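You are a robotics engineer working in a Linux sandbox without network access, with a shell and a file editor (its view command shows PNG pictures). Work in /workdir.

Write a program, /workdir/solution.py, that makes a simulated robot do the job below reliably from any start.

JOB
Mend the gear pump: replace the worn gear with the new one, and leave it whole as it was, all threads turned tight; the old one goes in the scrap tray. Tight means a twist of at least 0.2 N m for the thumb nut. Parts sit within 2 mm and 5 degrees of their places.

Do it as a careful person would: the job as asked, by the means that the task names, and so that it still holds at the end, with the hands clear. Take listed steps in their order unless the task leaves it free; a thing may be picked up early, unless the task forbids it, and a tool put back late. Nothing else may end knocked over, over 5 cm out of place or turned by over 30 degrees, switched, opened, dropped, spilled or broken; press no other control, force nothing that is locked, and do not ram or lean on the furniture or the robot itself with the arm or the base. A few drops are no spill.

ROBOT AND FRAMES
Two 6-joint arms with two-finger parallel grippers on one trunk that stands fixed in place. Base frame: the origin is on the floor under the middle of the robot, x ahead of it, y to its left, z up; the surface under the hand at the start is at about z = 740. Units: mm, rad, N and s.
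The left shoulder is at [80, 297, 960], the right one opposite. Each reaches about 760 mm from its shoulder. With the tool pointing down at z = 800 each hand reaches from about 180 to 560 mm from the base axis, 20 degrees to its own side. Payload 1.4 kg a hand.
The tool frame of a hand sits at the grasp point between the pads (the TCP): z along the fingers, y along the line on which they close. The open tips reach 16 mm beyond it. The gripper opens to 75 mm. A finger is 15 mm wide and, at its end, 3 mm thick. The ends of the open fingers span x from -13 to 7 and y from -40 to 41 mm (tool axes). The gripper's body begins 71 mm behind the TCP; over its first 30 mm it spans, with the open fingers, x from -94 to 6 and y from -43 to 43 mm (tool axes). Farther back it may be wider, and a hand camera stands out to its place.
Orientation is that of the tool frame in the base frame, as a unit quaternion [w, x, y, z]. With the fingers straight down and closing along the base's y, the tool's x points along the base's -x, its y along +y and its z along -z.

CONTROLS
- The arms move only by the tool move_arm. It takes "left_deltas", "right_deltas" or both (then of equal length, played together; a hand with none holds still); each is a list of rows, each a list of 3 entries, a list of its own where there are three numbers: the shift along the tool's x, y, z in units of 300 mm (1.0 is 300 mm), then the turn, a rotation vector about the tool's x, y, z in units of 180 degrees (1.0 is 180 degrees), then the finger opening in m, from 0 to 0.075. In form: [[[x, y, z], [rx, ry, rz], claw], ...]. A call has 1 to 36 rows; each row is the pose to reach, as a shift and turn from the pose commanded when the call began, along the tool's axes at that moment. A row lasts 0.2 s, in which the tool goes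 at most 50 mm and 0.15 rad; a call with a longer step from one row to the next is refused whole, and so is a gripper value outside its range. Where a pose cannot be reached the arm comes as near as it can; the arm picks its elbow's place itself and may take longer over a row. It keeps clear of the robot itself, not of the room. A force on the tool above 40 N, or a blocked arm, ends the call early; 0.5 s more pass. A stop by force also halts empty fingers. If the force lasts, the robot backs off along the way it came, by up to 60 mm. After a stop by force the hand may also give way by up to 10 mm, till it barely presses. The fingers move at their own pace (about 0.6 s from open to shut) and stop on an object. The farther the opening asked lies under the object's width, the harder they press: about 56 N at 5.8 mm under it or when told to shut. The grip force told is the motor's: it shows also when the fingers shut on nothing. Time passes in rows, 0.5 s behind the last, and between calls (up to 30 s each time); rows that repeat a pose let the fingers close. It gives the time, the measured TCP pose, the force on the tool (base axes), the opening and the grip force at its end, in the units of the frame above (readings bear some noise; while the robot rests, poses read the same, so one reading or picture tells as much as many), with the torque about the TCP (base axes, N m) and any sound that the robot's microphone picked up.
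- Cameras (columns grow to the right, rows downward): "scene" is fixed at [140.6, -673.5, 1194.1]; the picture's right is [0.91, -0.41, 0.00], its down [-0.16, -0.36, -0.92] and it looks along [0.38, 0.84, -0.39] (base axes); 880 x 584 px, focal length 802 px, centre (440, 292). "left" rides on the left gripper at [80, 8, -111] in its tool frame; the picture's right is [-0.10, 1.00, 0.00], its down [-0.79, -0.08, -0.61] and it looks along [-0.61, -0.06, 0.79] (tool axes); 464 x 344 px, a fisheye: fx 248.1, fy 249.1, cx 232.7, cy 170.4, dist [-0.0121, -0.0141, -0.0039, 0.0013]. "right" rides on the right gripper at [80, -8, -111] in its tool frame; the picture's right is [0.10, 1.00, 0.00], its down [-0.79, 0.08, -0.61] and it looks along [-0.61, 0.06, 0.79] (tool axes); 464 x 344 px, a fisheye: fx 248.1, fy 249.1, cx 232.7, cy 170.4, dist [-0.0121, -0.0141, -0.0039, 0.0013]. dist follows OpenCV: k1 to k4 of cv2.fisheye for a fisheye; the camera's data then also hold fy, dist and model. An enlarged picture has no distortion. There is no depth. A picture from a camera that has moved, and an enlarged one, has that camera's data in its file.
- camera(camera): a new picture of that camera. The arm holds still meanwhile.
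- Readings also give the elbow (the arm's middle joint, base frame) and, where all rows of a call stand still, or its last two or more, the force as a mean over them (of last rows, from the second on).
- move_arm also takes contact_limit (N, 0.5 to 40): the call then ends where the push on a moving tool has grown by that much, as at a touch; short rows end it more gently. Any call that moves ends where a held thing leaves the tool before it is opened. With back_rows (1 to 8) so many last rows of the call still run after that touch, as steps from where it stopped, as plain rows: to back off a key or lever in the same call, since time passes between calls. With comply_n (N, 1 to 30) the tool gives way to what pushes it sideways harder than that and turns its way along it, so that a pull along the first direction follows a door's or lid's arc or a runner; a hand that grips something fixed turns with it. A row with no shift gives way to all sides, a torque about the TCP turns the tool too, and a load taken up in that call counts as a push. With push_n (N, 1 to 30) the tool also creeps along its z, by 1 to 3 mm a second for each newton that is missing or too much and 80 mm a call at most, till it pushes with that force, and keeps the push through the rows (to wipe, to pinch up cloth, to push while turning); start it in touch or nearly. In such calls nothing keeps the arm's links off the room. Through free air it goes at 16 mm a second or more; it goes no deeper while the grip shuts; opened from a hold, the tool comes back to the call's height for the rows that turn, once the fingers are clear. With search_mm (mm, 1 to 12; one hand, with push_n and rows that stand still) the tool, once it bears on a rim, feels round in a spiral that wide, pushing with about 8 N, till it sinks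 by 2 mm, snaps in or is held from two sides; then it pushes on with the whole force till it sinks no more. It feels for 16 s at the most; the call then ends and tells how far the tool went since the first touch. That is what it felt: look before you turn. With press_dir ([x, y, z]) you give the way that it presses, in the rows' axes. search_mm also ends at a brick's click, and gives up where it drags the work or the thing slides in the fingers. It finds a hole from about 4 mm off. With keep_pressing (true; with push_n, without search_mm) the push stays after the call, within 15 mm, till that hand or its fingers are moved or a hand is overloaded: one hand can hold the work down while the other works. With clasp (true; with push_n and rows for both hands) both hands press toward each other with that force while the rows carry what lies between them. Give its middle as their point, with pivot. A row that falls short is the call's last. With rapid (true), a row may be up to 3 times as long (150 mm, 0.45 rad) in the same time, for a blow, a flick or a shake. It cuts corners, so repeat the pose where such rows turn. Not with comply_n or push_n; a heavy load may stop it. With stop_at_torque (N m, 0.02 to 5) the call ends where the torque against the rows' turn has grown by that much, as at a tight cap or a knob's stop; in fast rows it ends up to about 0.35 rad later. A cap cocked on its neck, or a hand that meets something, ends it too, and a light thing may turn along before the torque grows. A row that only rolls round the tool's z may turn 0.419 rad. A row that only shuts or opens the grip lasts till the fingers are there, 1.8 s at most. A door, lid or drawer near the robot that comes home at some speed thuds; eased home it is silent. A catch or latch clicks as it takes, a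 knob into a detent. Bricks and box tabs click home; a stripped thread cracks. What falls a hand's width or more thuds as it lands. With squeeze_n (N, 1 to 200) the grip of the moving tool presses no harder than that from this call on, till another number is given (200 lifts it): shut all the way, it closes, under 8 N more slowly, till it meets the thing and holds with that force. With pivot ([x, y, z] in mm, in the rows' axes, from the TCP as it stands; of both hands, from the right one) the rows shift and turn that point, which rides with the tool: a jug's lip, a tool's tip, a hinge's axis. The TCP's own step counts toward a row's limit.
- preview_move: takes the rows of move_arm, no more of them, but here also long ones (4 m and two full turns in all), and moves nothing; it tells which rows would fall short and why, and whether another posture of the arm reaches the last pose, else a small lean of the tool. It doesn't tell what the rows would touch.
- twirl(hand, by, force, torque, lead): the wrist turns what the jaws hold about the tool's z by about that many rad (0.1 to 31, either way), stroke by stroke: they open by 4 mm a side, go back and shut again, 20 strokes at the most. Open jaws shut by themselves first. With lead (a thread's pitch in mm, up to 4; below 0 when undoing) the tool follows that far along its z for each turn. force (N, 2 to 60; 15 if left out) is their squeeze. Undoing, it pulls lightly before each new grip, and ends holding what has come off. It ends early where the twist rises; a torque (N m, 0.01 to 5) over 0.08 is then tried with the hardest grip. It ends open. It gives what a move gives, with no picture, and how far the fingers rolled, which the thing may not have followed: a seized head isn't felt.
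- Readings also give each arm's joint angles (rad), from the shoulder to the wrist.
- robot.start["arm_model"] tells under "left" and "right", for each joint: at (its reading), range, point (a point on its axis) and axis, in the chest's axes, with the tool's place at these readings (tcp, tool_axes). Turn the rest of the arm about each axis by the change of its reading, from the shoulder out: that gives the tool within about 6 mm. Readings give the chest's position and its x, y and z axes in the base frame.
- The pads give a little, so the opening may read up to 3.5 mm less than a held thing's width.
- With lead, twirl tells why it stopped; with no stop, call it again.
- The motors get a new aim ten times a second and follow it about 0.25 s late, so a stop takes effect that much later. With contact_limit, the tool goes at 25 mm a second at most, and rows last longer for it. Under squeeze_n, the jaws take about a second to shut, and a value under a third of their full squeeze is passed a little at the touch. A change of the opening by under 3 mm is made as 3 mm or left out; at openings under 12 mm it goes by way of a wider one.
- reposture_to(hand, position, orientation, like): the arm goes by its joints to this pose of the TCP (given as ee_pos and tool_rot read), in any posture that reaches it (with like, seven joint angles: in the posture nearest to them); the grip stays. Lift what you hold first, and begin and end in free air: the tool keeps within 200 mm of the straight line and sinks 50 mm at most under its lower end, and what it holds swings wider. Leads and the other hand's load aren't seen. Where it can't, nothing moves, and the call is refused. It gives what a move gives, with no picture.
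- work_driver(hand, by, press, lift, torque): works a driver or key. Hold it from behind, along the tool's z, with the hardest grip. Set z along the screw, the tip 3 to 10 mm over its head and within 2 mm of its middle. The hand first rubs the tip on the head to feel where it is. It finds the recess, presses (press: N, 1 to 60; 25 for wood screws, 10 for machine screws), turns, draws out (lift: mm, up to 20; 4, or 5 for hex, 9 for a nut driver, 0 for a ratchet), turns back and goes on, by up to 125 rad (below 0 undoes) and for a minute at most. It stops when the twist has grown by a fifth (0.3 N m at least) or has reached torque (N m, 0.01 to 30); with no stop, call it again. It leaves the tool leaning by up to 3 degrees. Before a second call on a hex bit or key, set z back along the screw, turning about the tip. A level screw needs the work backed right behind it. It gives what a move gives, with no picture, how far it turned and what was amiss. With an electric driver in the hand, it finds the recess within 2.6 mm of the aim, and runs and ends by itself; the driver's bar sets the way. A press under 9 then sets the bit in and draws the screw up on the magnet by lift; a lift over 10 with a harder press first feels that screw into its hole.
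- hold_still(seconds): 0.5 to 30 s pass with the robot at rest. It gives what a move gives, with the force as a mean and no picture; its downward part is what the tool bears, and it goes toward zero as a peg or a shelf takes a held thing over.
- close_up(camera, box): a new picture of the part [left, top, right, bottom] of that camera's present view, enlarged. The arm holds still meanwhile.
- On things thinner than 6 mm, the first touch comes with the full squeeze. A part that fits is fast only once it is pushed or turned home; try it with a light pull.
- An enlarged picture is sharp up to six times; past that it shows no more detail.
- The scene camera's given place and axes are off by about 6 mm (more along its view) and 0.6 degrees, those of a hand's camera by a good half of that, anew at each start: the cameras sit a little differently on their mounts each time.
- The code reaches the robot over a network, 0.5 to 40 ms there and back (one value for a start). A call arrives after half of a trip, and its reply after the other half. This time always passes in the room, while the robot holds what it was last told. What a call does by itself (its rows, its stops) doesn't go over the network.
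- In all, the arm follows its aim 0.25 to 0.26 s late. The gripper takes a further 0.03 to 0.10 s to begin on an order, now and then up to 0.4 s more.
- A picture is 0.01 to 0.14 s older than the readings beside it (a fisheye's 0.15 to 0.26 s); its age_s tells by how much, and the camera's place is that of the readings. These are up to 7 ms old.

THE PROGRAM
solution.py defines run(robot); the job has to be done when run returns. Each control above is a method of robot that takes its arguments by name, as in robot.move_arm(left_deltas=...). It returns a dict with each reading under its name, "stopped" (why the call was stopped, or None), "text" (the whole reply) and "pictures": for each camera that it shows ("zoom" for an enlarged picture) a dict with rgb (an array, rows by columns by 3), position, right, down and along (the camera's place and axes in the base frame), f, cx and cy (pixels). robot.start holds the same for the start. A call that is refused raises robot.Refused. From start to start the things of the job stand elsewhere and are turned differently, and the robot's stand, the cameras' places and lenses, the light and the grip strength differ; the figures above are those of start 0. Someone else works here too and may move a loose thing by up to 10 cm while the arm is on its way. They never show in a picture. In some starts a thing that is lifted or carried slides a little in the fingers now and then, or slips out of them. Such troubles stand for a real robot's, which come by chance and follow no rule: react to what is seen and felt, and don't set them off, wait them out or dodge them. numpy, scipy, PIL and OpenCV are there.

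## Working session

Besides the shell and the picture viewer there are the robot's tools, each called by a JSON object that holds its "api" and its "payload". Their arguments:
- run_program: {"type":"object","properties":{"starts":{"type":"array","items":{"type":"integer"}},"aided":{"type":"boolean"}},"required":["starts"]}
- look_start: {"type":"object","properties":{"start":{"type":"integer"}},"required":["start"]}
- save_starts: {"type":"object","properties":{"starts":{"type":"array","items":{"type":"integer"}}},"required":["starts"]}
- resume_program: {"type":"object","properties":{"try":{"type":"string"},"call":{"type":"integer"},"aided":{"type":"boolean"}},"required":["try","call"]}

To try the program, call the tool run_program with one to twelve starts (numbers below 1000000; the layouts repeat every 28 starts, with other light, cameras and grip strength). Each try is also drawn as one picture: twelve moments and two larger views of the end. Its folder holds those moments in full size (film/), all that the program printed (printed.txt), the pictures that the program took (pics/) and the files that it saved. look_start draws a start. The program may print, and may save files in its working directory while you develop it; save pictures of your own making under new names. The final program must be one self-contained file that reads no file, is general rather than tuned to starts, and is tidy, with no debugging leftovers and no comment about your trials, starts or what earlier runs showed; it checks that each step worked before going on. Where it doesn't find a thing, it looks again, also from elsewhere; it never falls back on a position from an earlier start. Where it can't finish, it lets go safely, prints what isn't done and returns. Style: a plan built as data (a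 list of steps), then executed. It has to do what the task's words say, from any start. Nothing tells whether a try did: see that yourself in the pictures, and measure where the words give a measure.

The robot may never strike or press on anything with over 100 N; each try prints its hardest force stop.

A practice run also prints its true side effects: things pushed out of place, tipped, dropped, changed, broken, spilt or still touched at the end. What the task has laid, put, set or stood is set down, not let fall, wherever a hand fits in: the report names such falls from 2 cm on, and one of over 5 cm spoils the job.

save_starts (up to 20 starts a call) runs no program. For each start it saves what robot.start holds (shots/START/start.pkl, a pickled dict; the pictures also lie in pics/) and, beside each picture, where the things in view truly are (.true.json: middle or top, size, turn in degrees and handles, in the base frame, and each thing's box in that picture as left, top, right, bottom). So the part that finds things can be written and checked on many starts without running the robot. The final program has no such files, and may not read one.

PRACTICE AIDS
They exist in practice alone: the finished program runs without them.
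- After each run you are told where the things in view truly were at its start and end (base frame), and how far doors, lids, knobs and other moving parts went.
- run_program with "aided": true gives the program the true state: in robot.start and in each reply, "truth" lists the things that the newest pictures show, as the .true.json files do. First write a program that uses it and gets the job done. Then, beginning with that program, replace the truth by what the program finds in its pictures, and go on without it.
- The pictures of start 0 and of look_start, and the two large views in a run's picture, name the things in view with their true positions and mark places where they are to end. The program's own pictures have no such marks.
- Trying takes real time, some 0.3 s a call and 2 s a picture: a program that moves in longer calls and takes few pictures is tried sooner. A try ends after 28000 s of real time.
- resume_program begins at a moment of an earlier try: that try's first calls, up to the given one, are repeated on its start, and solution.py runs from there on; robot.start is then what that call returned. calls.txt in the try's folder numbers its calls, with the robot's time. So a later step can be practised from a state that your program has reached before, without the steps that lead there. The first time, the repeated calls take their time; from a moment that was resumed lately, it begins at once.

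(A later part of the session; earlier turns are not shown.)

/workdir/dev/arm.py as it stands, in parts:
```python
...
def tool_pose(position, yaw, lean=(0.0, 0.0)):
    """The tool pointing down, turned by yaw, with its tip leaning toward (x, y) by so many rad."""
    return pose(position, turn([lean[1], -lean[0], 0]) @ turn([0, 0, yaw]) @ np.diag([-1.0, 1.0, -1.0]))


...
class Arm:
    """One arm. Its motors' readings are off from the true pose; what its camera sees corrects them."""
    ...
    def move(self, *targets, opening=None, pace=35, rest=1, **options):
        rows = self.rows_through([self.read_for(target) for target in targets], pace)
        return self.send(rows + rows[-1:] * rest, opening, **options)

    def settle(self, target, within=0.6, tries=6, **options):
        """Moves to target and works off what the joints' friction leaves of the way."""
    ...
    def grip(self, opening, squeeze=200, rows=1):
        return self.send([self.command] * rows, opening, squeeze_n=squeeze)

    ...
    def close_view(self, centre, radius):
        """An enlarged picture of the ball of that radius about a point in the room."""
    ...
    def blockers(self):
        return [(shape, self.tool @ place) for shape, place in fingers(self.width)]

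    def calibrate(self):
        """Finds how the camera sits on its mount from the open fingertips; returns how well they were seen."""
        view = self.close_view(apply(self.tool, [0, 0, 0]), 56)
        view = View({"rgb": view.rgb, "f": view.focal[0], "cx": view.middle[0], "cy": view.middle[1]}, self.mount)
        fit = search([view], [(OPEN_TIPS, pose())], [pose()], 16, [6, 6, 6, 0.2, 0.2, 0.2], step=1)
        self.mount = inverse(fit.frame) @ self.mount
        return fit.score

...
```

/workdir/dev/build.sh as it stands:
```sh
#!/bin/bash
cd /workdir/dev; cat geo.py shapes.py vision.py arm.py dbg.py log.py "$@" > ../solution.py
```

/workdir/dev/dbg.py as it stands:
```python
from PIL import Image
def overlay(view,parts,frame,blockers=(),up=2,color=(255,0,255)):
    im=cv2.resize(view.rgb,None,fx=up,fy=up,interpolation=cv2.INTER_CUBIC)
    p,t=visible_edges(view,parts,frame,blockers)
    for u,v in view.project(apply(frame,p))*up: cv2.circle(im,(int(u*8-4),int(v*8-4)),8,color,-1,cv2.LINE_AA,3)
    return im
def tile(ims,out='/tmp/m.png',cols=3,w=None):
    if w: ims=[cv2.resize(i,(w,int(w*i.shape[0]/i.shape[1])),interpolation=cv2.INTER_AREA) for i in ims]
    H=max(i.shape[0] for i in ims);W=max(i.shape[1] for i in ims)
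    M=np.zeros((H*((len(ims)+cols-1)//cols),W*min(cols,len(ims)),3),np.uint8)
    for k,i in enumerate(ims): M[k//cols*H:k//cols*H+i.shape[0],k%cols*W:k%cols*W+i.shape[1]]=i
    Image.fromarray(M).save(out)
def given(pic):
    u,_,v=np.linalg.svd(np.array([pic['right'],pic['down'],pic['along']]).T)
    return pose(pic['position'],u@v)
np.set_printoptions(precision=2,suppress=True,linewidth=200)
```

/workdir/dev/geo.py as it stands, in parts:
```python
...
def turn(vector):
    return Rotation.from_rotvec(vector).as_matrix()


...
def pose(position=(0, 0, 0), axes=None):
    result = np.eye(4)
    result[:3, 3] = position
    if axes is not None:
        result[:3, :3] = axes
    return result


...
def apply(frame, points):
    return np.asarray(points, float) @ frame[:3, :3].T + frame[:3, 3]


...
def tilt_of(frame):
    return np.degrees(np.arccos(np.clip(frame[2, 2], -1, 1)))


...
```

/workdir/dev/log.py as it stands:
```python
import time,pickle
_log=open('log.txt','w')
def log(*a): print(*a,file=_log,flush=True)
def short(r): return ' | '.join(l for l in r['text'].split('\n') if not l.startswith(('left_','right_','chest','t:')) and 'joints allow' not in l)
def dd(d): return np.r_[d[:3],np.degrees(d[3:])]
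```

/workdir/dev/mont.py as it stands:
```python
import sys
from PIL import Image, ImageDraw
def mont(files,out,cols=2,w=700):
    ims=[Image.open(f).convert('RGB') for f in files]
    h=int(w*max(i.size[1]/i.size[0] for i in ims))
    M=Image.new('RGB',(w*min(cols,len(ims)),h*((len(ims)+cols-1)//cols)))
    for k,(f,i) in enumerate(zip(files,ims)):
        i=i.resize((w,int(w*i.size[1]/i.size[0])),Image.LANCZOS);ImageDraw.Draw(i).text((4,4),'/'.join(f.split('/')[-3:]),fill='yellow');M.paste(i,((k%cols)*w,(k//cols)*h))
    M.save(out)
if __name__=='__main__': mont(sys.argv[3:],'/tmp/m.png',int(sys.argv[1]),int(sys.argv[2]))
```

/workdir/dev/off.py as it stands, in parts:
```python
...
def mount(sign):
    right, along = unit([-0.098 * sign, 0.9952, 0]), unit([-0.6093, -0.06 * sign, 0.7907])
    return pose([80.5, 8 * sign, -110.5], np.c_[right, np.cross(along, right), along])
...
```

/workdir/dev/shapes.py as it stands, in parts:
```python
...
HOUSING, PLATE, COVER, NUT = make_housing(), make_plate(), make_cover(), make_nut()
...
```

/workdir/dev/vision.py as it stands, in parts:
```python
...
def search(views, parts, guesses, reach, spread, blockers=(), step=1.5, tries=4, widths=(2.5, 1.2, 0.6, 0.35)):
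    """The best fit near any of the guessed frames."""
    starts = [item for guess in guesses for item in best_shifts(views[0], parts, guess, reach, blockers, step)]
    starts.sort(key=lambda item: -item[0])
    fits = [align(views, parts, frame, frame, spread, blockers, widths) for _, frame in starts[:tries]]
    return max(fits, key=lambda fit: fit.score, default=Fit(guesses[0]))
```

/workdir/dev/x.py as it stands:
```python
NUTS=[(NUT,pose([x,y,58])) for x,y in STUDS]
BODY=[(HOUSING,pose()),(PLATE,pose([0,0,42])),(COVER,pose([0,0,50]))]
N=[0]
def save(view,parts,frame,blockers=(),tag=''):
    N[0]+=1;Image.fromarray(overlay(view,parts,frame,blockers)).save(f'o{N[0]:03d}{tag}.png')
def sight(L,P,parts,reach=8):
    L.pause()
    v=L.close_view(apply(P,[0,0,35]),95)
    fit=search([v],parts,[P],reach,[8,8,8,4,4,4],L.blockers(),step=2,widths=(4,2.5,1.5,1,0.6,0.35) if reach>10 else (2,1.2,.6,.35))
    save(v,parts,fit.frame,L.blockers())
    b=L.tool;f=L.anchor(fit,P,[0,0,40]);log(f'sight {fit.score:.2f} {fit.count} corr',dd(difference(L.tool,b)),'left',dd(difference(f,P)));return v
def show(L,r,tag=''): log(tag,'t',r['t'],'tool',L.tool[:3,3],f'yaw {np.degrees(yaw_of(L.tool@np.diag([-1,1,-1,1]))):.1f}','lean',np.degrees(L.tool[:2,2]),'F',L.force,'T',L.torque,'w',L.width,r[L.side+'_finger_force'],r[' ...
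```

```bash
cd /workdir; cat runs/008_start0/log.txt; cd runs/008_start0; python3 ../../dev/mont.py 3 500 o*.png $(ls pics/*zoom.png | tail -3)
```

```text
cal 0.8773526539204008 [  81.86    7.93 -109.17]
sight 0.61 896 corr [ 0.95  1.49  1.84  0.29  0.59 -1.95] left [-0.    0.02  0.   -0.   -0.01  0.  ]
sight 0.59 900 corr [-0.48  0.39  0.18  0.06  0.01  0.08] left [-0.01  0.   -0.01  0.    0.02 -0.01]
 t 14.1 tool [411.2  184.23 827.65] yaw 0.1 lean [ 0.24 -0.04] F [0.5 0.1 0.5] T [-0.02  0.05  0.01] w 40.0 0.1 None 
sight 0.59 881 corr [-0.25 -0.09 -0.35 -0.02  0.07 -0.03] left [-0.   -0.    0.03  0.   -0.01  0.01]
 t 17.3 tool [410.45 184.24 827.41] yaw -0.1 lean [-0.06  0.05] F [-2.7  0.7 -0.4] T [-0.02 -0.02 -0.04] w 40.0 0.1 None 
twirl 24s t 55.2 tool [411.25 188.12 825.15] yaw 104.1 lean [-1.11  0.51] F [-1.  -1.2 -0.3] T [ 0.06 -0.01  0.07] w 24.9 16.3 the arm has no room for the strokes fingers rolled: -1.169 | strokes: 5 | stopped: the arm has no room for the strokes
nut 0.8381251925834741 [ 1.03  0.23 59.61]
```

View /tmp/m.png

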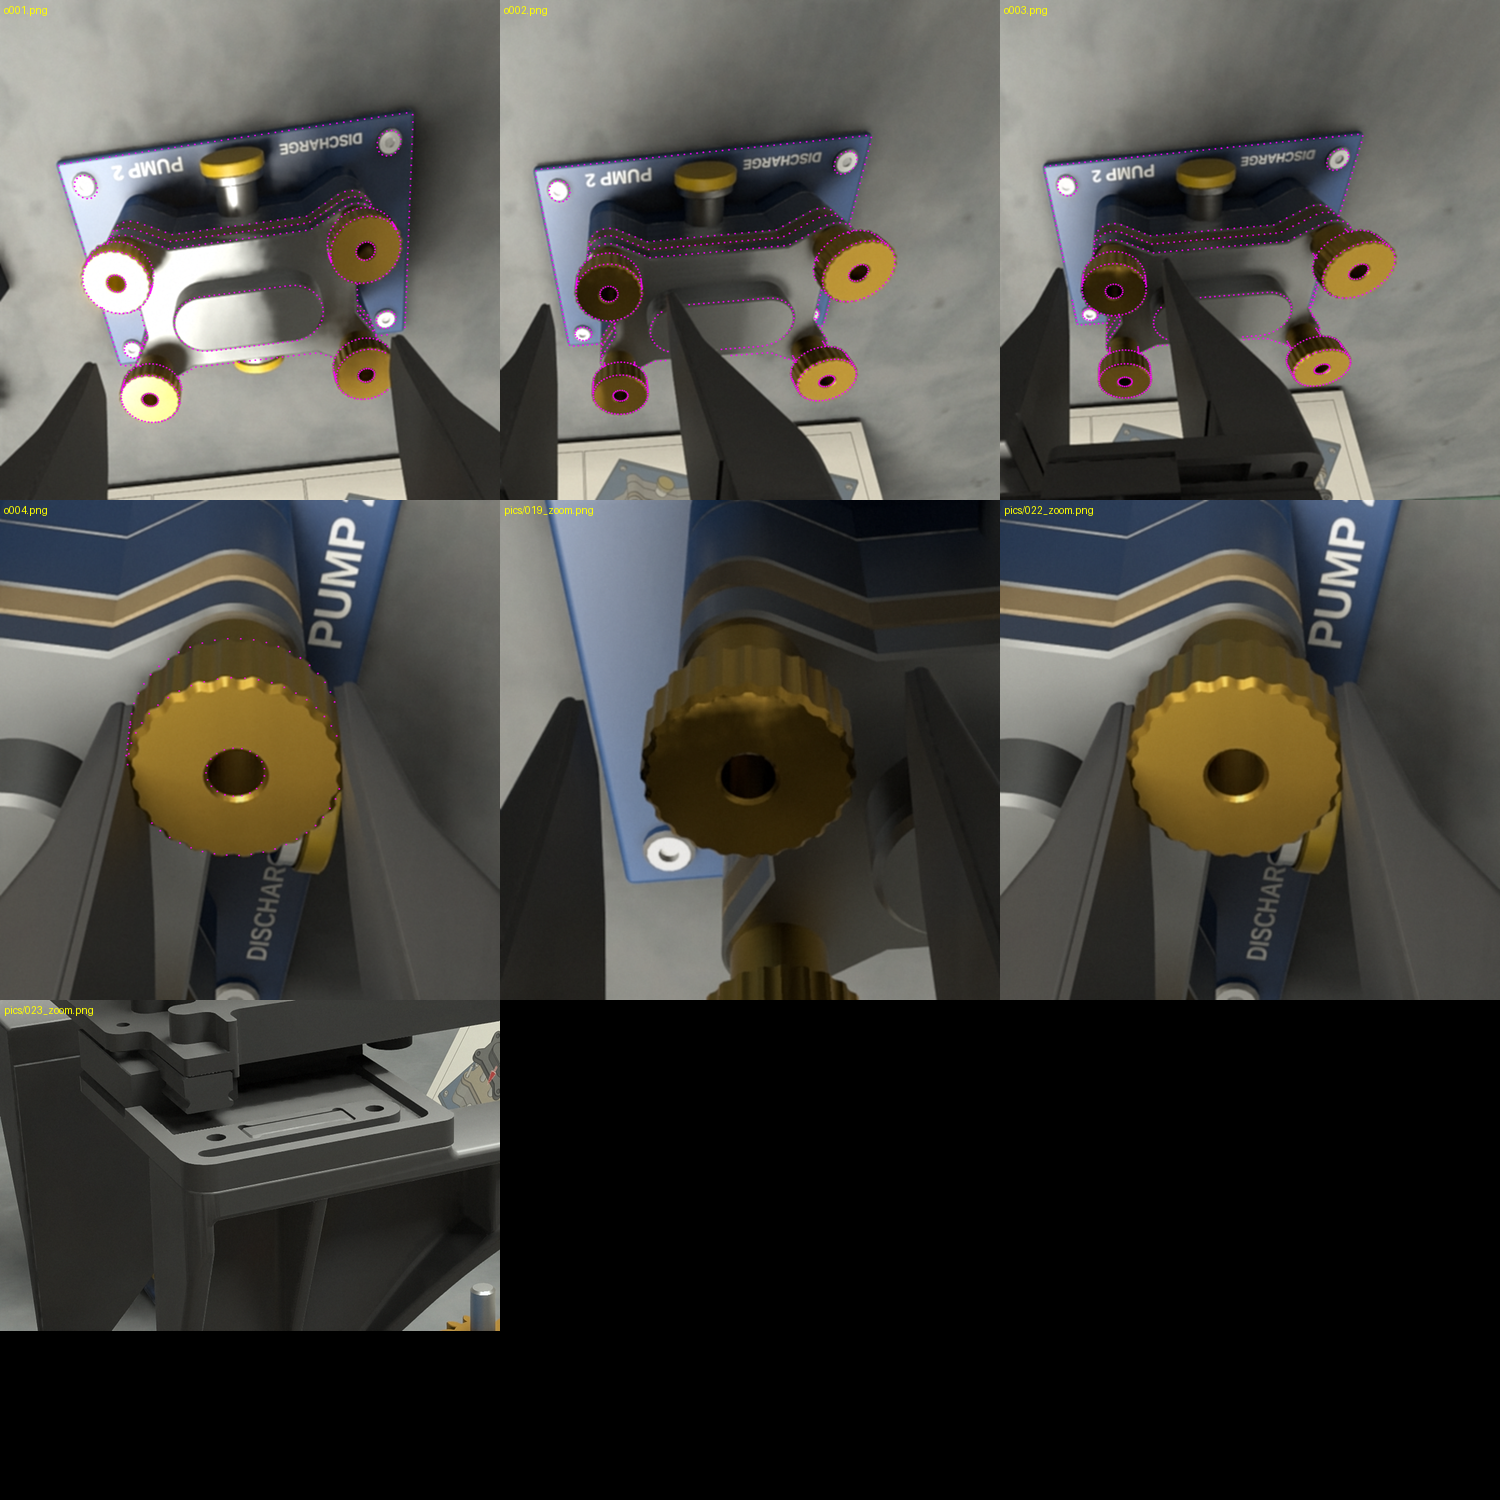

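```bash
cd /workdir; cat >> dev/arm.py <<'E'


def grasp_pose(point, yaw, pitch, depth):
    """The tool with the point between its pads, depth beyond the TCP, and its wrist tipped toward its camera's side."""
    axes = tool_pose(point, yaw)[:3, :3] @ turn([0, -pitch, 0])
    return pose(point - depth * axes[:, 2], axes)
E
cat > /tmp/e.py <<'E'
def run(robot):
    L=Arm(robot,'left');R=Arm(robot,'right')
    T={o['name']:o for o in robot.start['truth']};P=pose([*T['pump cover']['centre'][:2],740])
    R.move(tool_pose([230,-330,1000],0))
    L.move(tool_pose([300,420,940],0));log('cal',L.calibrate(),L.mount[:3,3])
    L.move(tool_pose(apply(P,[-30,0,170]),0));sight(L,P,BODY+NUTS,30)
    n=apply(P,[-27,-46,0]);th=np.radians(15);y0,y1=np.radians([-105,75]);rise=0
    G=lambda y,z:grasp_pose(n+[0,0,z+77.5],y,th,8)
    L.move(G(y1,30),opening=36);sight(L,P,BODY+NUTS)
    L.move(G(0,30),G(y0,30));sight(L,P,BODY+NUTS)
    show(L,L.settle(G(y0,0),pace=15))
    for i in range(14):
        t=time.time()
        show(L,L.grip(0,30),'grip')
        ys=np.linspace(y0,y1,25)[1:]
        r=L.move(*[G(y,rise+(y-y0)/6.283) for y in ys]);show(L,r,'turn')
        L.grip(36)
        r=L.move(*[G(y,rise+.5) for y in ys[::-1]],G(y0,rise+.5));L.settle(G(y0,rise+.5))
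        sight(L,P,BODY+NUTS[1:])
        v=L.close_view(n+[0,0,76+rise],26)
        fit=search([v],[(NUT,pose())],[pose(n+[0,0,58+rise+k]) for k in (0,2)],2,[1,1,4,2,2,1],L.blockers());log(f'{time.time()-t:.0f}s nut',fit.score,fit.frame[:3,3]-n,tilt_of(fit.frame));save(v,[(NUT,pose())],fit.frame,L.blockers(),'n')
        rise=fit.frame[2,3]-n[2]-58
        L.settle(G(y0,rise))
    L.grip(0,30);show(L,L.move(G(y0,rise+25),pace=4,contact_limit=15));L.close_view(n+[0,0,76+rise],45)
E
dev/build.sh x.py /tmp/e.py
```

```text
(no output)
```

{"api": "run_program", "payload": {"starts": [0], "aided": true}}

```text
start 0: the program ran to its end; ended at 453 s after 225 calls; force stops 0; side effects: gp nut2 is still touched; picture: runs/009_start0/film.png
truly, at the start (base frame, mm): new gear middle [500.0, 56.0, 768.0], turned -120.0 degrees; beige wear plate middle [438.0, 230.0, 786.0], turned -90.0 degrees; pump cover middle [438.0, 230.0, 801.0], turned -90.0 degrees; thumb nut middle [411.0, 276.0, 810.0], turned -90.0 degrees; thumb nut middle [465.0, 276.0, 810.0], turned -90.0 degrees; thumb nut middle [411.0, 184.0, 810.0], turned -90.0 degrees; thumb nut middle [465.0, 184.0, 810.0], turned -90.0 degrees; scrap top [538.0, -150.0, 744.0], turned -90.0 degrees; gear holder middle [418.0, 10.0, 749.0], turned -90.0 degrees; scrap tray middle [538.0, -150.0, 754.0], turned -90.0 degrees; leaflet middle [685.0, 147.0, 873.0], turned -90.0 degrees
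truly, at the end (base frame, mm): new gear middle [500.0, 56.0, 768.0], turned -120.0 degrees; beige wear plate middle [438.0, 230.0, 786.0], turned -90.0 degrees; pump cover middle [438.0, 230.0, 801.0], turned -90.0 degrees; thumb nut middle [411.0, 276.0, 810.0], turned -90.0 degrees; thumb nut middle [465.0, 276.0, 810.0], turned -90.0 degrees; thumb nut middle [408.0, 185.0, 837.0], turned -91.0 degrees; thumb nut middle [465.0, 184.0, 810.0], turned -90.0 degrees; scrap top [538.0, -150.0, 744.0], turned -90.0 degrees; gear holder middle [418.0, 10.0, 749.0], turned -90.0 degrees; leaflet middle [685.0, 147.0, 873.0], turned -90.0 degrees; green lead middle [359.0, -488.0, 743.0]; scrap tray middle [538.0, -150.0, 754.0], turned -90.0 degrees; green plug middle [477.0, -514.0, 747.0], turned -90.0 degrees; yellow plug middle [474.0, -566.0, 747.0], turned -90.0 degrees
```

```bash
cd /workdir; cd $(ls -d runs/*/ | tail -1); pwd; grep -v sight log.txt | cut -c1-170; grep sight log.txt | head -8; python3 ../../dev/mont.py 3 500 o005n.png o017n.png o031n.png $(ls pics/*zoom.png | tail -1) film/05*.png  film/11*.png
```

```text
/workdir/runs/009_start0
cal 0.8382772605996913 [  81.91    7.9  -109.32]
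 t 24.2 tool [411.6  186.35 825.39] yaw -105.2 lean [ -3.91 -14.44] F [-2.2  1.2  0. ] T [ 0.   -0.01  0.  ] w 36.0 0.0 None 
grip t 25.5 tool [411.3  186.05 825.38] yaw -105.3 lean [ -4.08 -14.43] F [-1.4  0.4  0.7] T [ 0.02  0.   -0.05] w 24.6 27.2 None 
turn t 36.5 tool [409.92 180.58 825.58] yaw 74.7 lean [ 3.92 13.81] F [-5.9  2.8 -0.7] T [-0.07 -0.06 -0.08] w 24.6 27.1 None 
18s nut 0.8004792363642709 [ 0.11  1.29 59.32] 0.805410870390601
grip t 55.2 tool [411.   185.13 827.26] yaw -105.1 lean [ -3.87 -14.41] F [ 1.2  0.5 -0.1] T [ 0.02 -0.04  0.  ] w 24.6 27.9 None 
turn t 65.9 tool [410.   180.86 827.75] yaw 74.6 lean [ 3.75 13.71] F [-2.4  1.4  0.1] T [-0.11 -0.31  0.01] w 24.6 27.4 None 
19s nut 0.8177421881555127 [ 0.    1.2  59.65] 0.7099797606068682
grip t 83.6 tool [411.41 185.78 826.88] yaw -105.1 lean [ -3.88 -14.15] F [ 0.  -0.4 -0.3] T [ 0.05  0.03 -0.02] w 24.6 27.2 None 
turn t 94.4 tool [409.89 180.61 826.86] yaw 74.9 lean [ 3.96 13.47] F [-4.7  2.1 -0.3] T [-0.07 -0.24 -0.03] w 24.6 26.9 None 
18s nut 0.8059732593910062 [ 0.13  1.22 60.08] 0.4725876918137158
grip t 113.9 tool [411.56 186.18 827.11] yaw -104.9 lean [ -3.97 -14.22] F [-2.6 -0.4  0. ] T [-0.01 -0.05  0.03] w 24.6 26.8 None 
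turn t 124.8 tool [409.75 180.39 827.61] yaw 74.9 lean [ 3.88 13.72] F [-2.   1.3  0. ] T [-0.15 -0.09 -0.08] w 24.6 27.5 None 
19s nut 0.8154643242036979 [ 0.13  1.2  60.62] 0.5469101335158595
grip t 144.5 tool [411.31 185.51 828.11] yaw -105.1 lean [ -3.91 -14.26] F [-2.6 -0.2  0.4] T [ 0.02 -0.09  0.03] w 24.6 27.8 None 
turn t 155.1 tool [410.1  181.15 828.42] yaw 74.9 lean [ 4.07 13.92] F [-4.9  1.5  1. ] T [-0.11 -0.24 -0.08] w 24.6 27.8 None 
15s nut 0.8061316280926144 [ 0.1   1.19 61.  ] 0.4621454638182293
grip t 174.1 tool [411.32 186.02 828.45] yaw -104.9 lean [ -3.64 -14.38] F [-1.   0.6 -0.2] T [0.01 0.03 0.  ] w 24.6 27.4 None 
turn t 184.7 tool [409.62 180.67 829.03] yaw 74.8 lean [ 4.18 13.41] F [-1.9  1.3  0.3] T [-0.06 -0.13 -0.05] w 24.6 27.4 None 
11s nut 0.8037907838210974 [ 0.01  1.27 61.49] 0.4012259678243368
grip t 206.5 tool [411.66 186.59 828.94] yaw -105.3 lean [ -3.83 -14.31] F [-0.8 -1.2  0.8] T [-0.02 -0.03  0.08] w 24.6 27.9 None 
turn t 217.3 tool [409.71 180.85 829.22] yaw 74.9 lean [ 3.94 13.56] F [-0.5  0.3  0.2] T [-0.02 -0.05  0.  ] w 24.6 28.0 None 
11s nut 0.8079806322159322 [ 0.18  1.18 62.06] 0.46436673956006413
grip t 234.9 tool [411.08 185.43 829.75] yaw -105.0 lean [ -3.72 -14.3 ] F [-1.7 -0.1 -0.1] T [ 0.01 -0.08  0.  ] w 24.6 27.9 None 
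turn t 245.8 tool [410.02 180.68 830.35] yaw 74.7 lean [ 4.31 13.76] F [-1.6  1.  -0.2] T [-0.06 -0.07 -0.06] w 24.6 27.3 None 
12s nut 0.8098685826484023 [ 0.15  1.27 62.56] 0.390734494352491
grip t 265.5 tool [411.61 186.03 830.13] yaw -105.1 lean [ -3.72 -14.28] F [ 4.1 -1.   0.4] T [-0.02  0.05 -0.02] w 24.6 28.0 None 
turn t 276.3 tool [410.25 181.18 830.52] yaw 74.9 lean [ 4.11 13.67] F [-2.3 -0.1  0.1] T [-0.08 -0.14 -0.04] w 24.6 27.8 None 
11s nut 0.8101257360307627 [ 0.12  1.34 63.13] 0.41196660446680017
grip t 295.2 tool [411.59 186.41 830.85] yaw -105.1 lean [ -3.86 -14.38] F [-1.6  0.6  0.5] T [ 0.03 -0.01 -0.01] w 24.6 27.4 None 
turn t 305.9 tool [409.83 181.15 831.56] yaw 75.2 lean [ 4.03 13.64] F [-5.2  1.3 -1.8] T [-0.13 -0.22  0.02] w 24.6 27.5 None 
12s nut 0.7964017595950696 [ 0.16  1.29 63.65] 0.3685399438082811
grip t 326.2 tool [411.33 186.9  830.45] yaw -104.7 lean [ -3.84 -14.34] F [-5.3  0.3 -0.3] T [-0.01  0.02  0.06] w 24.6 27.4 None 
turn t 337.1 tool [409.44 180.66 831.15] yaw 74.7 lean [ 4.27 13.43] F [-2.1 -0.3 -0.2] T [-0.05 -0.1  -0.01] w 24.6 27.6 None 
11s nut 0.8087982160615559 [ 0.1   1.27 64.09] 0.382503304595973
grip t 354.7 tool [411.39 185.85 831.69] yaw -104.9 lean [ -3.86 -14.36] F [ 1.8 -0.3  0.6] T [-0.03  0.04  0.01] w 24.6 27.5 None 
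turn t 365.5 tool [409.97 180.71 832.18] yaw 74.6 lean [ 3.9  13.68] F [-2.6  0.1  0.4] T [-0.09 -0.15 -0.06] w 24.6 27.6 None 
11s nut 0.8063015903224046 [ 0.43  1.95 65.1 ] 0.07164712145614467
grip t 385.2 tool [411.14 185.92 832.44] yaw -105.0 lean [ -3.6  -14.14] F [-4.5  0.2  0.3] T [-0.02 -0.06 -0.07] w 24.6 27.7 None 
turn t 396.0 tool [409.65 180.57 833.59] yaw 74.8 lean [ 3.94 13.61] F [-2.4  0.9 -0.5] T [-0.02 -0.03 -0.01] w 24.6 27.6 None 
12s nut 0.81398104910273 [ 0.38  2.12 65.19] 0.08777100351376865
grip t 421.5 tool [411.11 185.84 833.05] yaw -104.9 lean [ -3.96 -14.3 ] F [-1.5  1.1  0. ] T [0.03 0.04 0.03] w 24.6 28.3 None 
turn t 432.4 tool [409.74 180.72 833.27] yaw 74.8 lean [ 4.26 13.85] F [-1.7  1.  -0.3] T [-0.1  -0.03 -0.03] w 24.6 28.0 None 
12s nut 0.8202473570261493 [ 0.26  2.2  64.95] 0.17759787680690348
 t 452.8 tool [408.34 186.5  852.94] yaw -104.8 lean [ -4.61 -14.15] F [-0.9  0.8 -1.3] T [-0.03 -0.02 -0.05] w 24.6 28.0 None 
sight 0.61 894 corr [ 1.26  1.77  1.68  0.23  0.64 -1.9 ] left [-0.    0.03  0.01  0.   -0.01  0.  ]
sight 0.67 765 corr [-1.16  0.26  0.2  -0.31 -0.31  0.14] left [-0.07  0.03 -0.    0.05  0.12  0.02]
sight 0.55 721 corr [ 0.33 -1.7  -0.36  0.44 -0.65 -0.14] left [-0.16 -0.14 -0.   -0.21  0.28 -0.03]
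sight 0.53 663 corr [-0.03 -0.51 -0.39  0.17 -0.22 -0.06] left [-0.16 -0.11  0.04 -0.18  0.24 -0.02]
sight 0.53 669 corr [ 0.   -0.25 -0.18  0.1  -0.13  0.03] left [-0.16 -0.11  0.03 -0.17  0.23 -0.05]
sight 0.53 678 corr [ 0.25  0.7  -0.05  0.08 -0.06  0.16] left [-0.09 -0.06  0.02 -0.06  0.13 -0.06]
sight 0.53 656 corr [-0.36 -0.36  0.1  -0.02  0.07 -0.09] left [-0.03 -0.04 -0.   -0.08  0.04  0.01]
sight 0.54 666 corr [ 0.02 -0.1  -0.08 -0.02 -0.03 -0.05] left [-0.07 -0.04  0.02 -0.06  0.1   0.  ]
```

View /tmp/m.png

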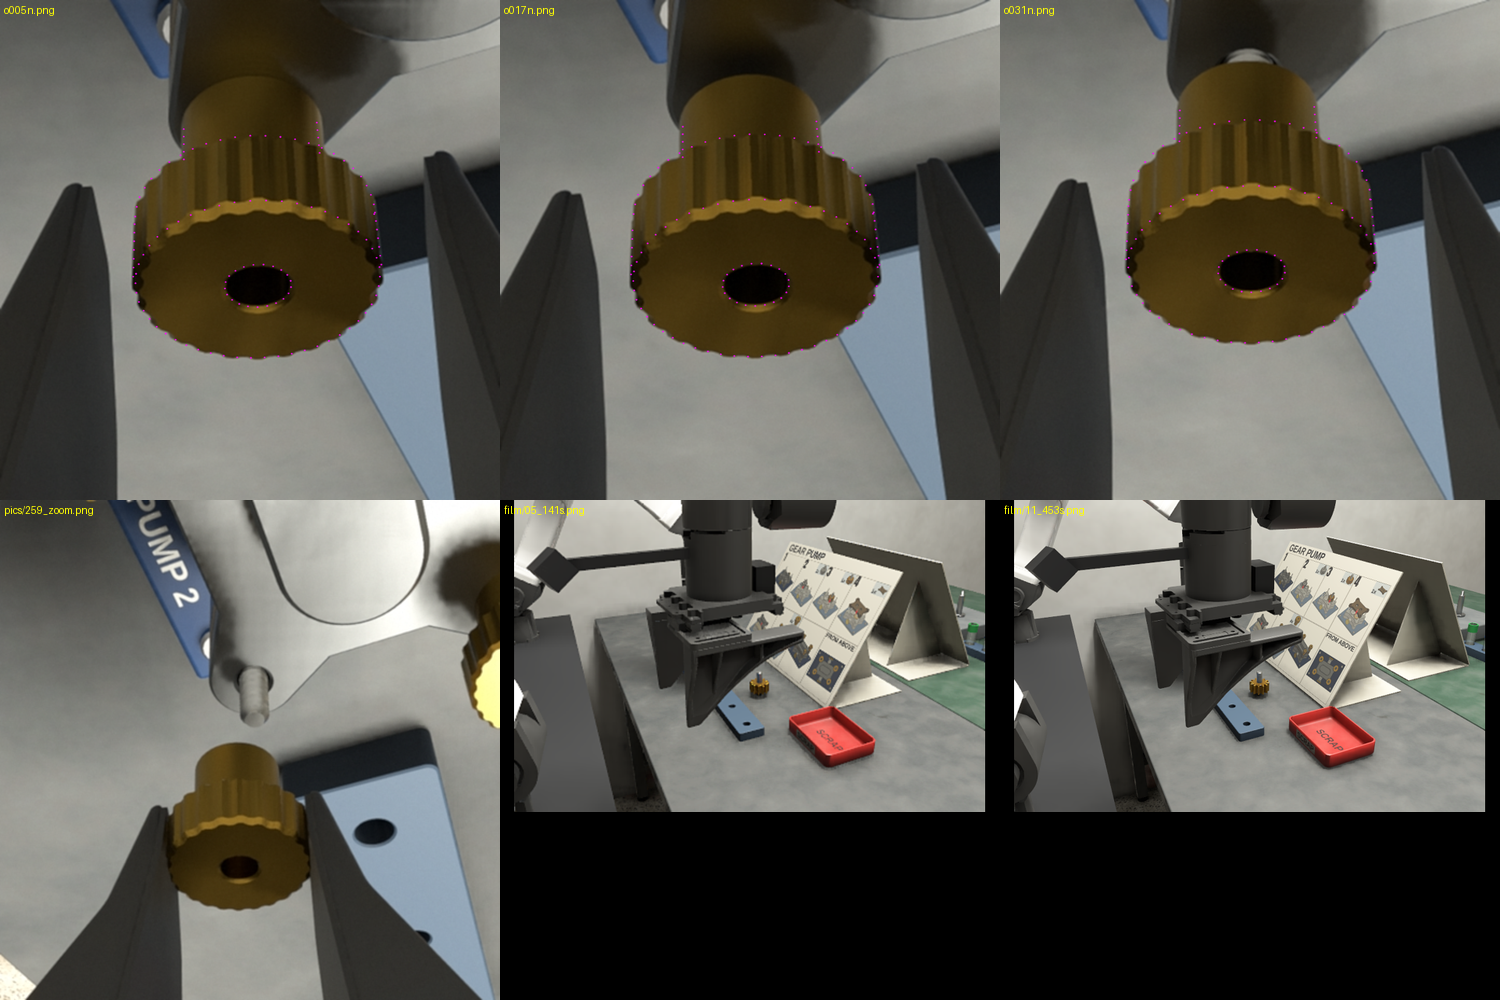

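```bash
cd /workdir; ls; ls dev runs; wc -l dev/*.py; cat dev/build.sh; cat dev/geo.py dev/shapes.py
```

```text
dev
pics
runs
shots
solution.py
start0
dev:
arm.py
base.py
build.sh
cam.py
dbg.py
geo.py
log.py
mont.py
off.py
shapes.py
vision.py
x.py

runs:
002_start0
004_start0
005_start21
005_start26
005_start7
006_start0
006_start14
006_start4
007_start21
008_start0
009_start0
  184 dev/arm.py
   24 dev/base.py
   46 dev/cam.py
   16 dev/dbg.py
  148 dev/geo.py
    5 dev/log.py
   10 dev/mont.py
    8 dev/off.py
   75 dev/shapes.py
  180 dev/vision.py
   12 dev/x.py
  708 total
#!/bin/bash
cd /workdir/dev; cat geo.py shapes.py vision.py arm.py dbg.py log.py "$@" > ../solution.py
import numpy as np
import cv2
from scipy.spatial.transform import Rotation

UP = np.array([0.0, 0.0, 1.0])


def turn(vector):
    return Rotation.from_rotvec(vector).as_matrix()


def turn_vector(matrix):
    return Rotation.from_matrix(matrix).as_rotvec()


def pose(position=(0, 0, 0), axes=None):
    result = np.eye(4)
    result[:3, 3] = position
    if axes is not None:
        result[:3, :3] = axes
    return result


def upright(position, yaw=0.0):
    return pose(position, turn([0, 0, yaw]))


def inverse(frame):
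    return pose(-frame[:3, :3].T @ frame[:3, 3], frame[:3, :3].T)


def apply(frame, points):
    return np.asarray(points, float) @ frame[:3, :3].T + frame[:3, 3]


def shifted(frame, shift):
    return pose(frame[:3, 3] + shift, frame[:3, :3])


def unit(vector):
    vector = np.asarray(vector, float)
    return vector / (np.linalg.norm(vector, axis=-1, keepdims=True) + 1e-12)


def yaw_of(frame):
    return np.arctan2(frame[1, 0] - frame[0, 1], frame[0, 0] + frame[1, 1])


def tilt_of(frame):
    return np.degrees(np.arccos(np.clip(frame[2, 2], -1, 1)))


def wrap(angle, period=2 * np.pi):
    return (angle + period / 2) % period - period / 2


# ---------------------------------------------------------------- shapes

def arc(x, y, radius, start=0, end=360):
    angles = np.radians(np.linspace(start, end, max(4, int(abs(end - start) / 10)), endpoint=end - start != 360))
    return np.c_[x + radius * np.cos(angles), y + radius * np.sin(angles)]


def mirrored(quarter):
    half = np.vstack([quarter, (quarter * [-1, 1])[::-1]])
    return np.vstack([half, -half])


def rounded_box(half_x, half_y, radius):
    return mirrored(arc(half_x - radius, half_y - radius, radius, 0, 90))


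class Shape:
    """A rigid thing: the edges that a picture shows of it, and the room that it fills."""

    def __init__(self, low, high, centre):
        self.low = np.array(low, float) - 1
        self.grid = np.zeros(np.ceil(np.array(high) - self.low + 2).astype(int)[::-1], np.uint8)
        self.centre = np.array(centre, float)
        self.radius = np.linalg.norm(np.maximum(np.array(high) - self.centre, self.centre - low))
        self.points, self.tangents, self.rods = np.zeros((0, 3)), np.zeros((0, 3)), []

    def line(self, corners, spacing=2.0):
        corners = np.asarray(corners, float)
        steps = np.diff(corners, axis=0)
        run = np.r_[0, np.cumsum(np.linalg.norm(steps, axis=1))]
        count = max(2, int(run[-1] / spacing))
        at = (np.arange(count) + 0.5) * run[-1] / count
        self.points = np.vstack([self.points, np.stack([np.interp(at, run, c) for c in corners.T], 1)])
        self.tangents = np.vstack([self.tangents, unit(steps[np.searchsorted(run, at) - 1])])

    def ring(self, outline, z, spacing=2.0):
        closed = np.vstack([outline, outline[:1]])
        self.line(np.c_[closed, np.full(len(closed), z)], spacing)

    def fill(self, outline, z0, z1, value=1):
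        layer = np.zeros(self.grid.shape[1:], np.uint8)
        cv2.fillPoly(layer, [np.round((outline - self.low[:2]) * 16).astype(np.int32)], 1, shift=4)
        if value:
            layer = cv2.erode(layer, cv2.getStructuringElement(cv2.MORPH_CROSS, (3, 3)))
        margin = 0.9 if value else -0.9
        heights = self.low[2] + np.arange(len(self.grid))
        for k in np.flatnonzero((heights >= z0 + margin - 1) & (heights <= z1 - margin)):
            self.grid[k][layer > 0] = value

    def rod(self, x, y, radius, z0, z1):
        self.fill(arc(x, y, radius), z0, z1)
        self.rods.append((x, y, radius, z0, z1))

    def edges(self, eye):
        """Points and tangents of the edges, with the outlines of round parts as seen from eye."""
        points, tangents = [self.points], [self.tangents]
        for x, y, radius, z0, z1 in self.rods:
            heights = np.arange(z0 + 1, z1 - 0.5, 1.2)
            away = np.hypot(eye[0] - x, eye[1] - y)
            if away > 2 * radius:
                for side in (-1, 1):
                    angle = np.arctan2(eye[1] - y, eye[0] - x) + side * np.arccos(radius / away)
                    points.append([[x + radius * np.cos(angle), y + radius * np.sin(angle), z] for z in heights])
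                    tangents.append(np.tile(UP, (len(heights), 1)))
        return np.vstack(points), np.vstack(tangents)

    def contains(self, points):
        cell = np.rint(points - self.low).astype(np.int32)
        inside = np.all((cell >= 0) & (cell < self.grid.shape[::-1]), axis=-1)
        cell = cell[inside]
        inside[inside] = self.grid[cell[:, 2], cell[:, 1], cell[:, 0]] > 0
        return inside

    def hides(self, points, eye):
        """Which of the points (in this shape's frame) it hides from the eye."""
        way = unit(eye - points)
        nearest = np.sum((self.centre - points) * way, 1)
        chord = self.radius ** 2 - np.sum((points + way * nearest[:, None] - self.centre) ** 2, 1)
        half = np.sqrt(np.maximum(chord, 0))
        near = (chord > 0) & (nearest + half > 1.5)
        hidden = np.zeros(len(points), bool)
        if near.any():
            first = np.maximum(nearest - half, 1.5)[near]
            depths = first[:, None] + np.arange(0, min(2 * self.radius, 130), 1.5)
            hidden[near] = self.contains(points[near, None] + depths[..., None] * way[near, None]).any(1)
        return hidden


STUDS = [(-27, -46), (27, -46), (27, 46), (-27, 46)]
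OUTLINE = mirrored(np.vstack([[[28.5, 28.5]], arc(27, 46, 9.5, -28, 118), [[10.3, 46.5]]]))
TOOTH = [(13.8, -2.1), (16, -2.35), (18, -1.95), (20.8, -0.6), (20.8, 0.6), (18, 1.95), (16, 2.35), (13.8, 2.1)]
TEETH = np.vstack([np.array(TOOTH) @ turn([0, 0, k * np.pi / 6])[:2, :2].T for k in range(12)])


def make_housing():
    shape = Shape((-55, -80, 0), (55, 80, 72), (0, 0, 30))
    base = rounded_box(54.7, 79.7, 2)
    shape.fill(base, 0, 6)
    shape.ring(base, 5.6, 3)
    for x in (-44, 44):
        for y in (-69, 69):
            shape.ring(arc(x, y, 5.2), 8, 2)
    shape.fill(OUTLINE, 6, 42)
    shape.ring(OUTLINE, 41.7, 3)
    for x, y in STUDS:
        shape.rod(x, y, 3, 42, 68)
    for z in np.arange(10, 34):
        shape.fill(rounded_box(52, np.sqrt(13 ** 2 - (z - 21.5) ** 2), 1), z, z + 1.8)
    return shape


def make_plate():
    shape = Shape((-37, -56, 0), (37, 56, 8), (0, 0, 4))
    shape.fill(OUTLINE, 0, 8)
    shape.ring(OUTLINE, 7.7, 2.5)
    return shape


def make_cover():
    shape = Shape((-37, -56, 0), (37, 56, 22), (0, 0, 8))
    boss = rounded_box(12.6, 30.6, 12.6)
    shape.fill(OUTLINE, 0, 8)
    shape.fill(boss, 8, 22)
    shape.ring(OUTLINE, 7.7, 2.5)
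    shape.ring(boss, 21.7, 2)
    return shape


def make_nut():
    shape = Shape((-13, -13, 0), (13, 13, 24), (0, 0, 18))
    shape.rod(0, 0, 7.5, 0, 15)
    shape.rod(0, 0, 12.7, 15, 24)
    shape.ring(arc(0, 0, 12.5), 23.8, 1.5)
    shape.ring(arc(0, 0, 3.4), 24, 1.0)
    shape.ring(arc(0, 0, 12.7), 15.2, 1.5)
    return shape


HOUSING, PLATE, COVER, NUT = make_housing(), make_plate(), make_cover(), make_nut()


def make_finger(side):
    """The room that a finger fills, in tool axes, with its pad on y = 0."""
    shape = Shape((-95, -27, -72), (9, 27, 18), (-15, 0, -20))
    for z in np.arange(-72, 17):
        back = np.interp(z, [-52, -28, -4, 7, 16], [-94, -40, -21.5, -13.5, -5.5])
        outer = np.interp(z, [-54, -31, -11.6, 16], [24, 15.8, 7.7, 3]) + 1.5
        shape.fill(np.array([[8.3, -1.5], [8.3, outer], [back, outer], [back, -1.5]]) * [1, side], z, z + 1.8)
    return shape


def make_open_tips():
    """The outline of the wide open fingers as the hand's own camera sees it."""
    shape = Shape((-1, -1, 9), (1, 1, 11), (0, 0, 10))
    for side in (-1, 1):
        for corners, spacing in [([[6.5, 15.8, -31], [6.5, 7.7, -11.6], [6.5, 5.9, -1.3], [6.5, 2.95, 14.8]], 1.2),
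                                 ([[6.5, 2.9, 15.1], [6.5, 2.3, 15.9], [6.5, 1.5, 15.9], [6.5, 0, 15]], 0.4),
                                 ([[6.5, 0, 15], [-4, 0, 15.1], [-12, 0, 7.1], [-20, 0, -4]], 1.5)]:
            shape.line((np.array(corners) + [0, 37.5, 0]) * [1, side, 1], spacing)
    return shape


FINGERS, OPEN_TIPS = {side: make_finger(side) for side in (-1, 1)}, make_open_tips()


def fingers(width):
    return [(FINGERS[side], pose([0, side * width / 2, 0])) for side in (-1, 1)]
```

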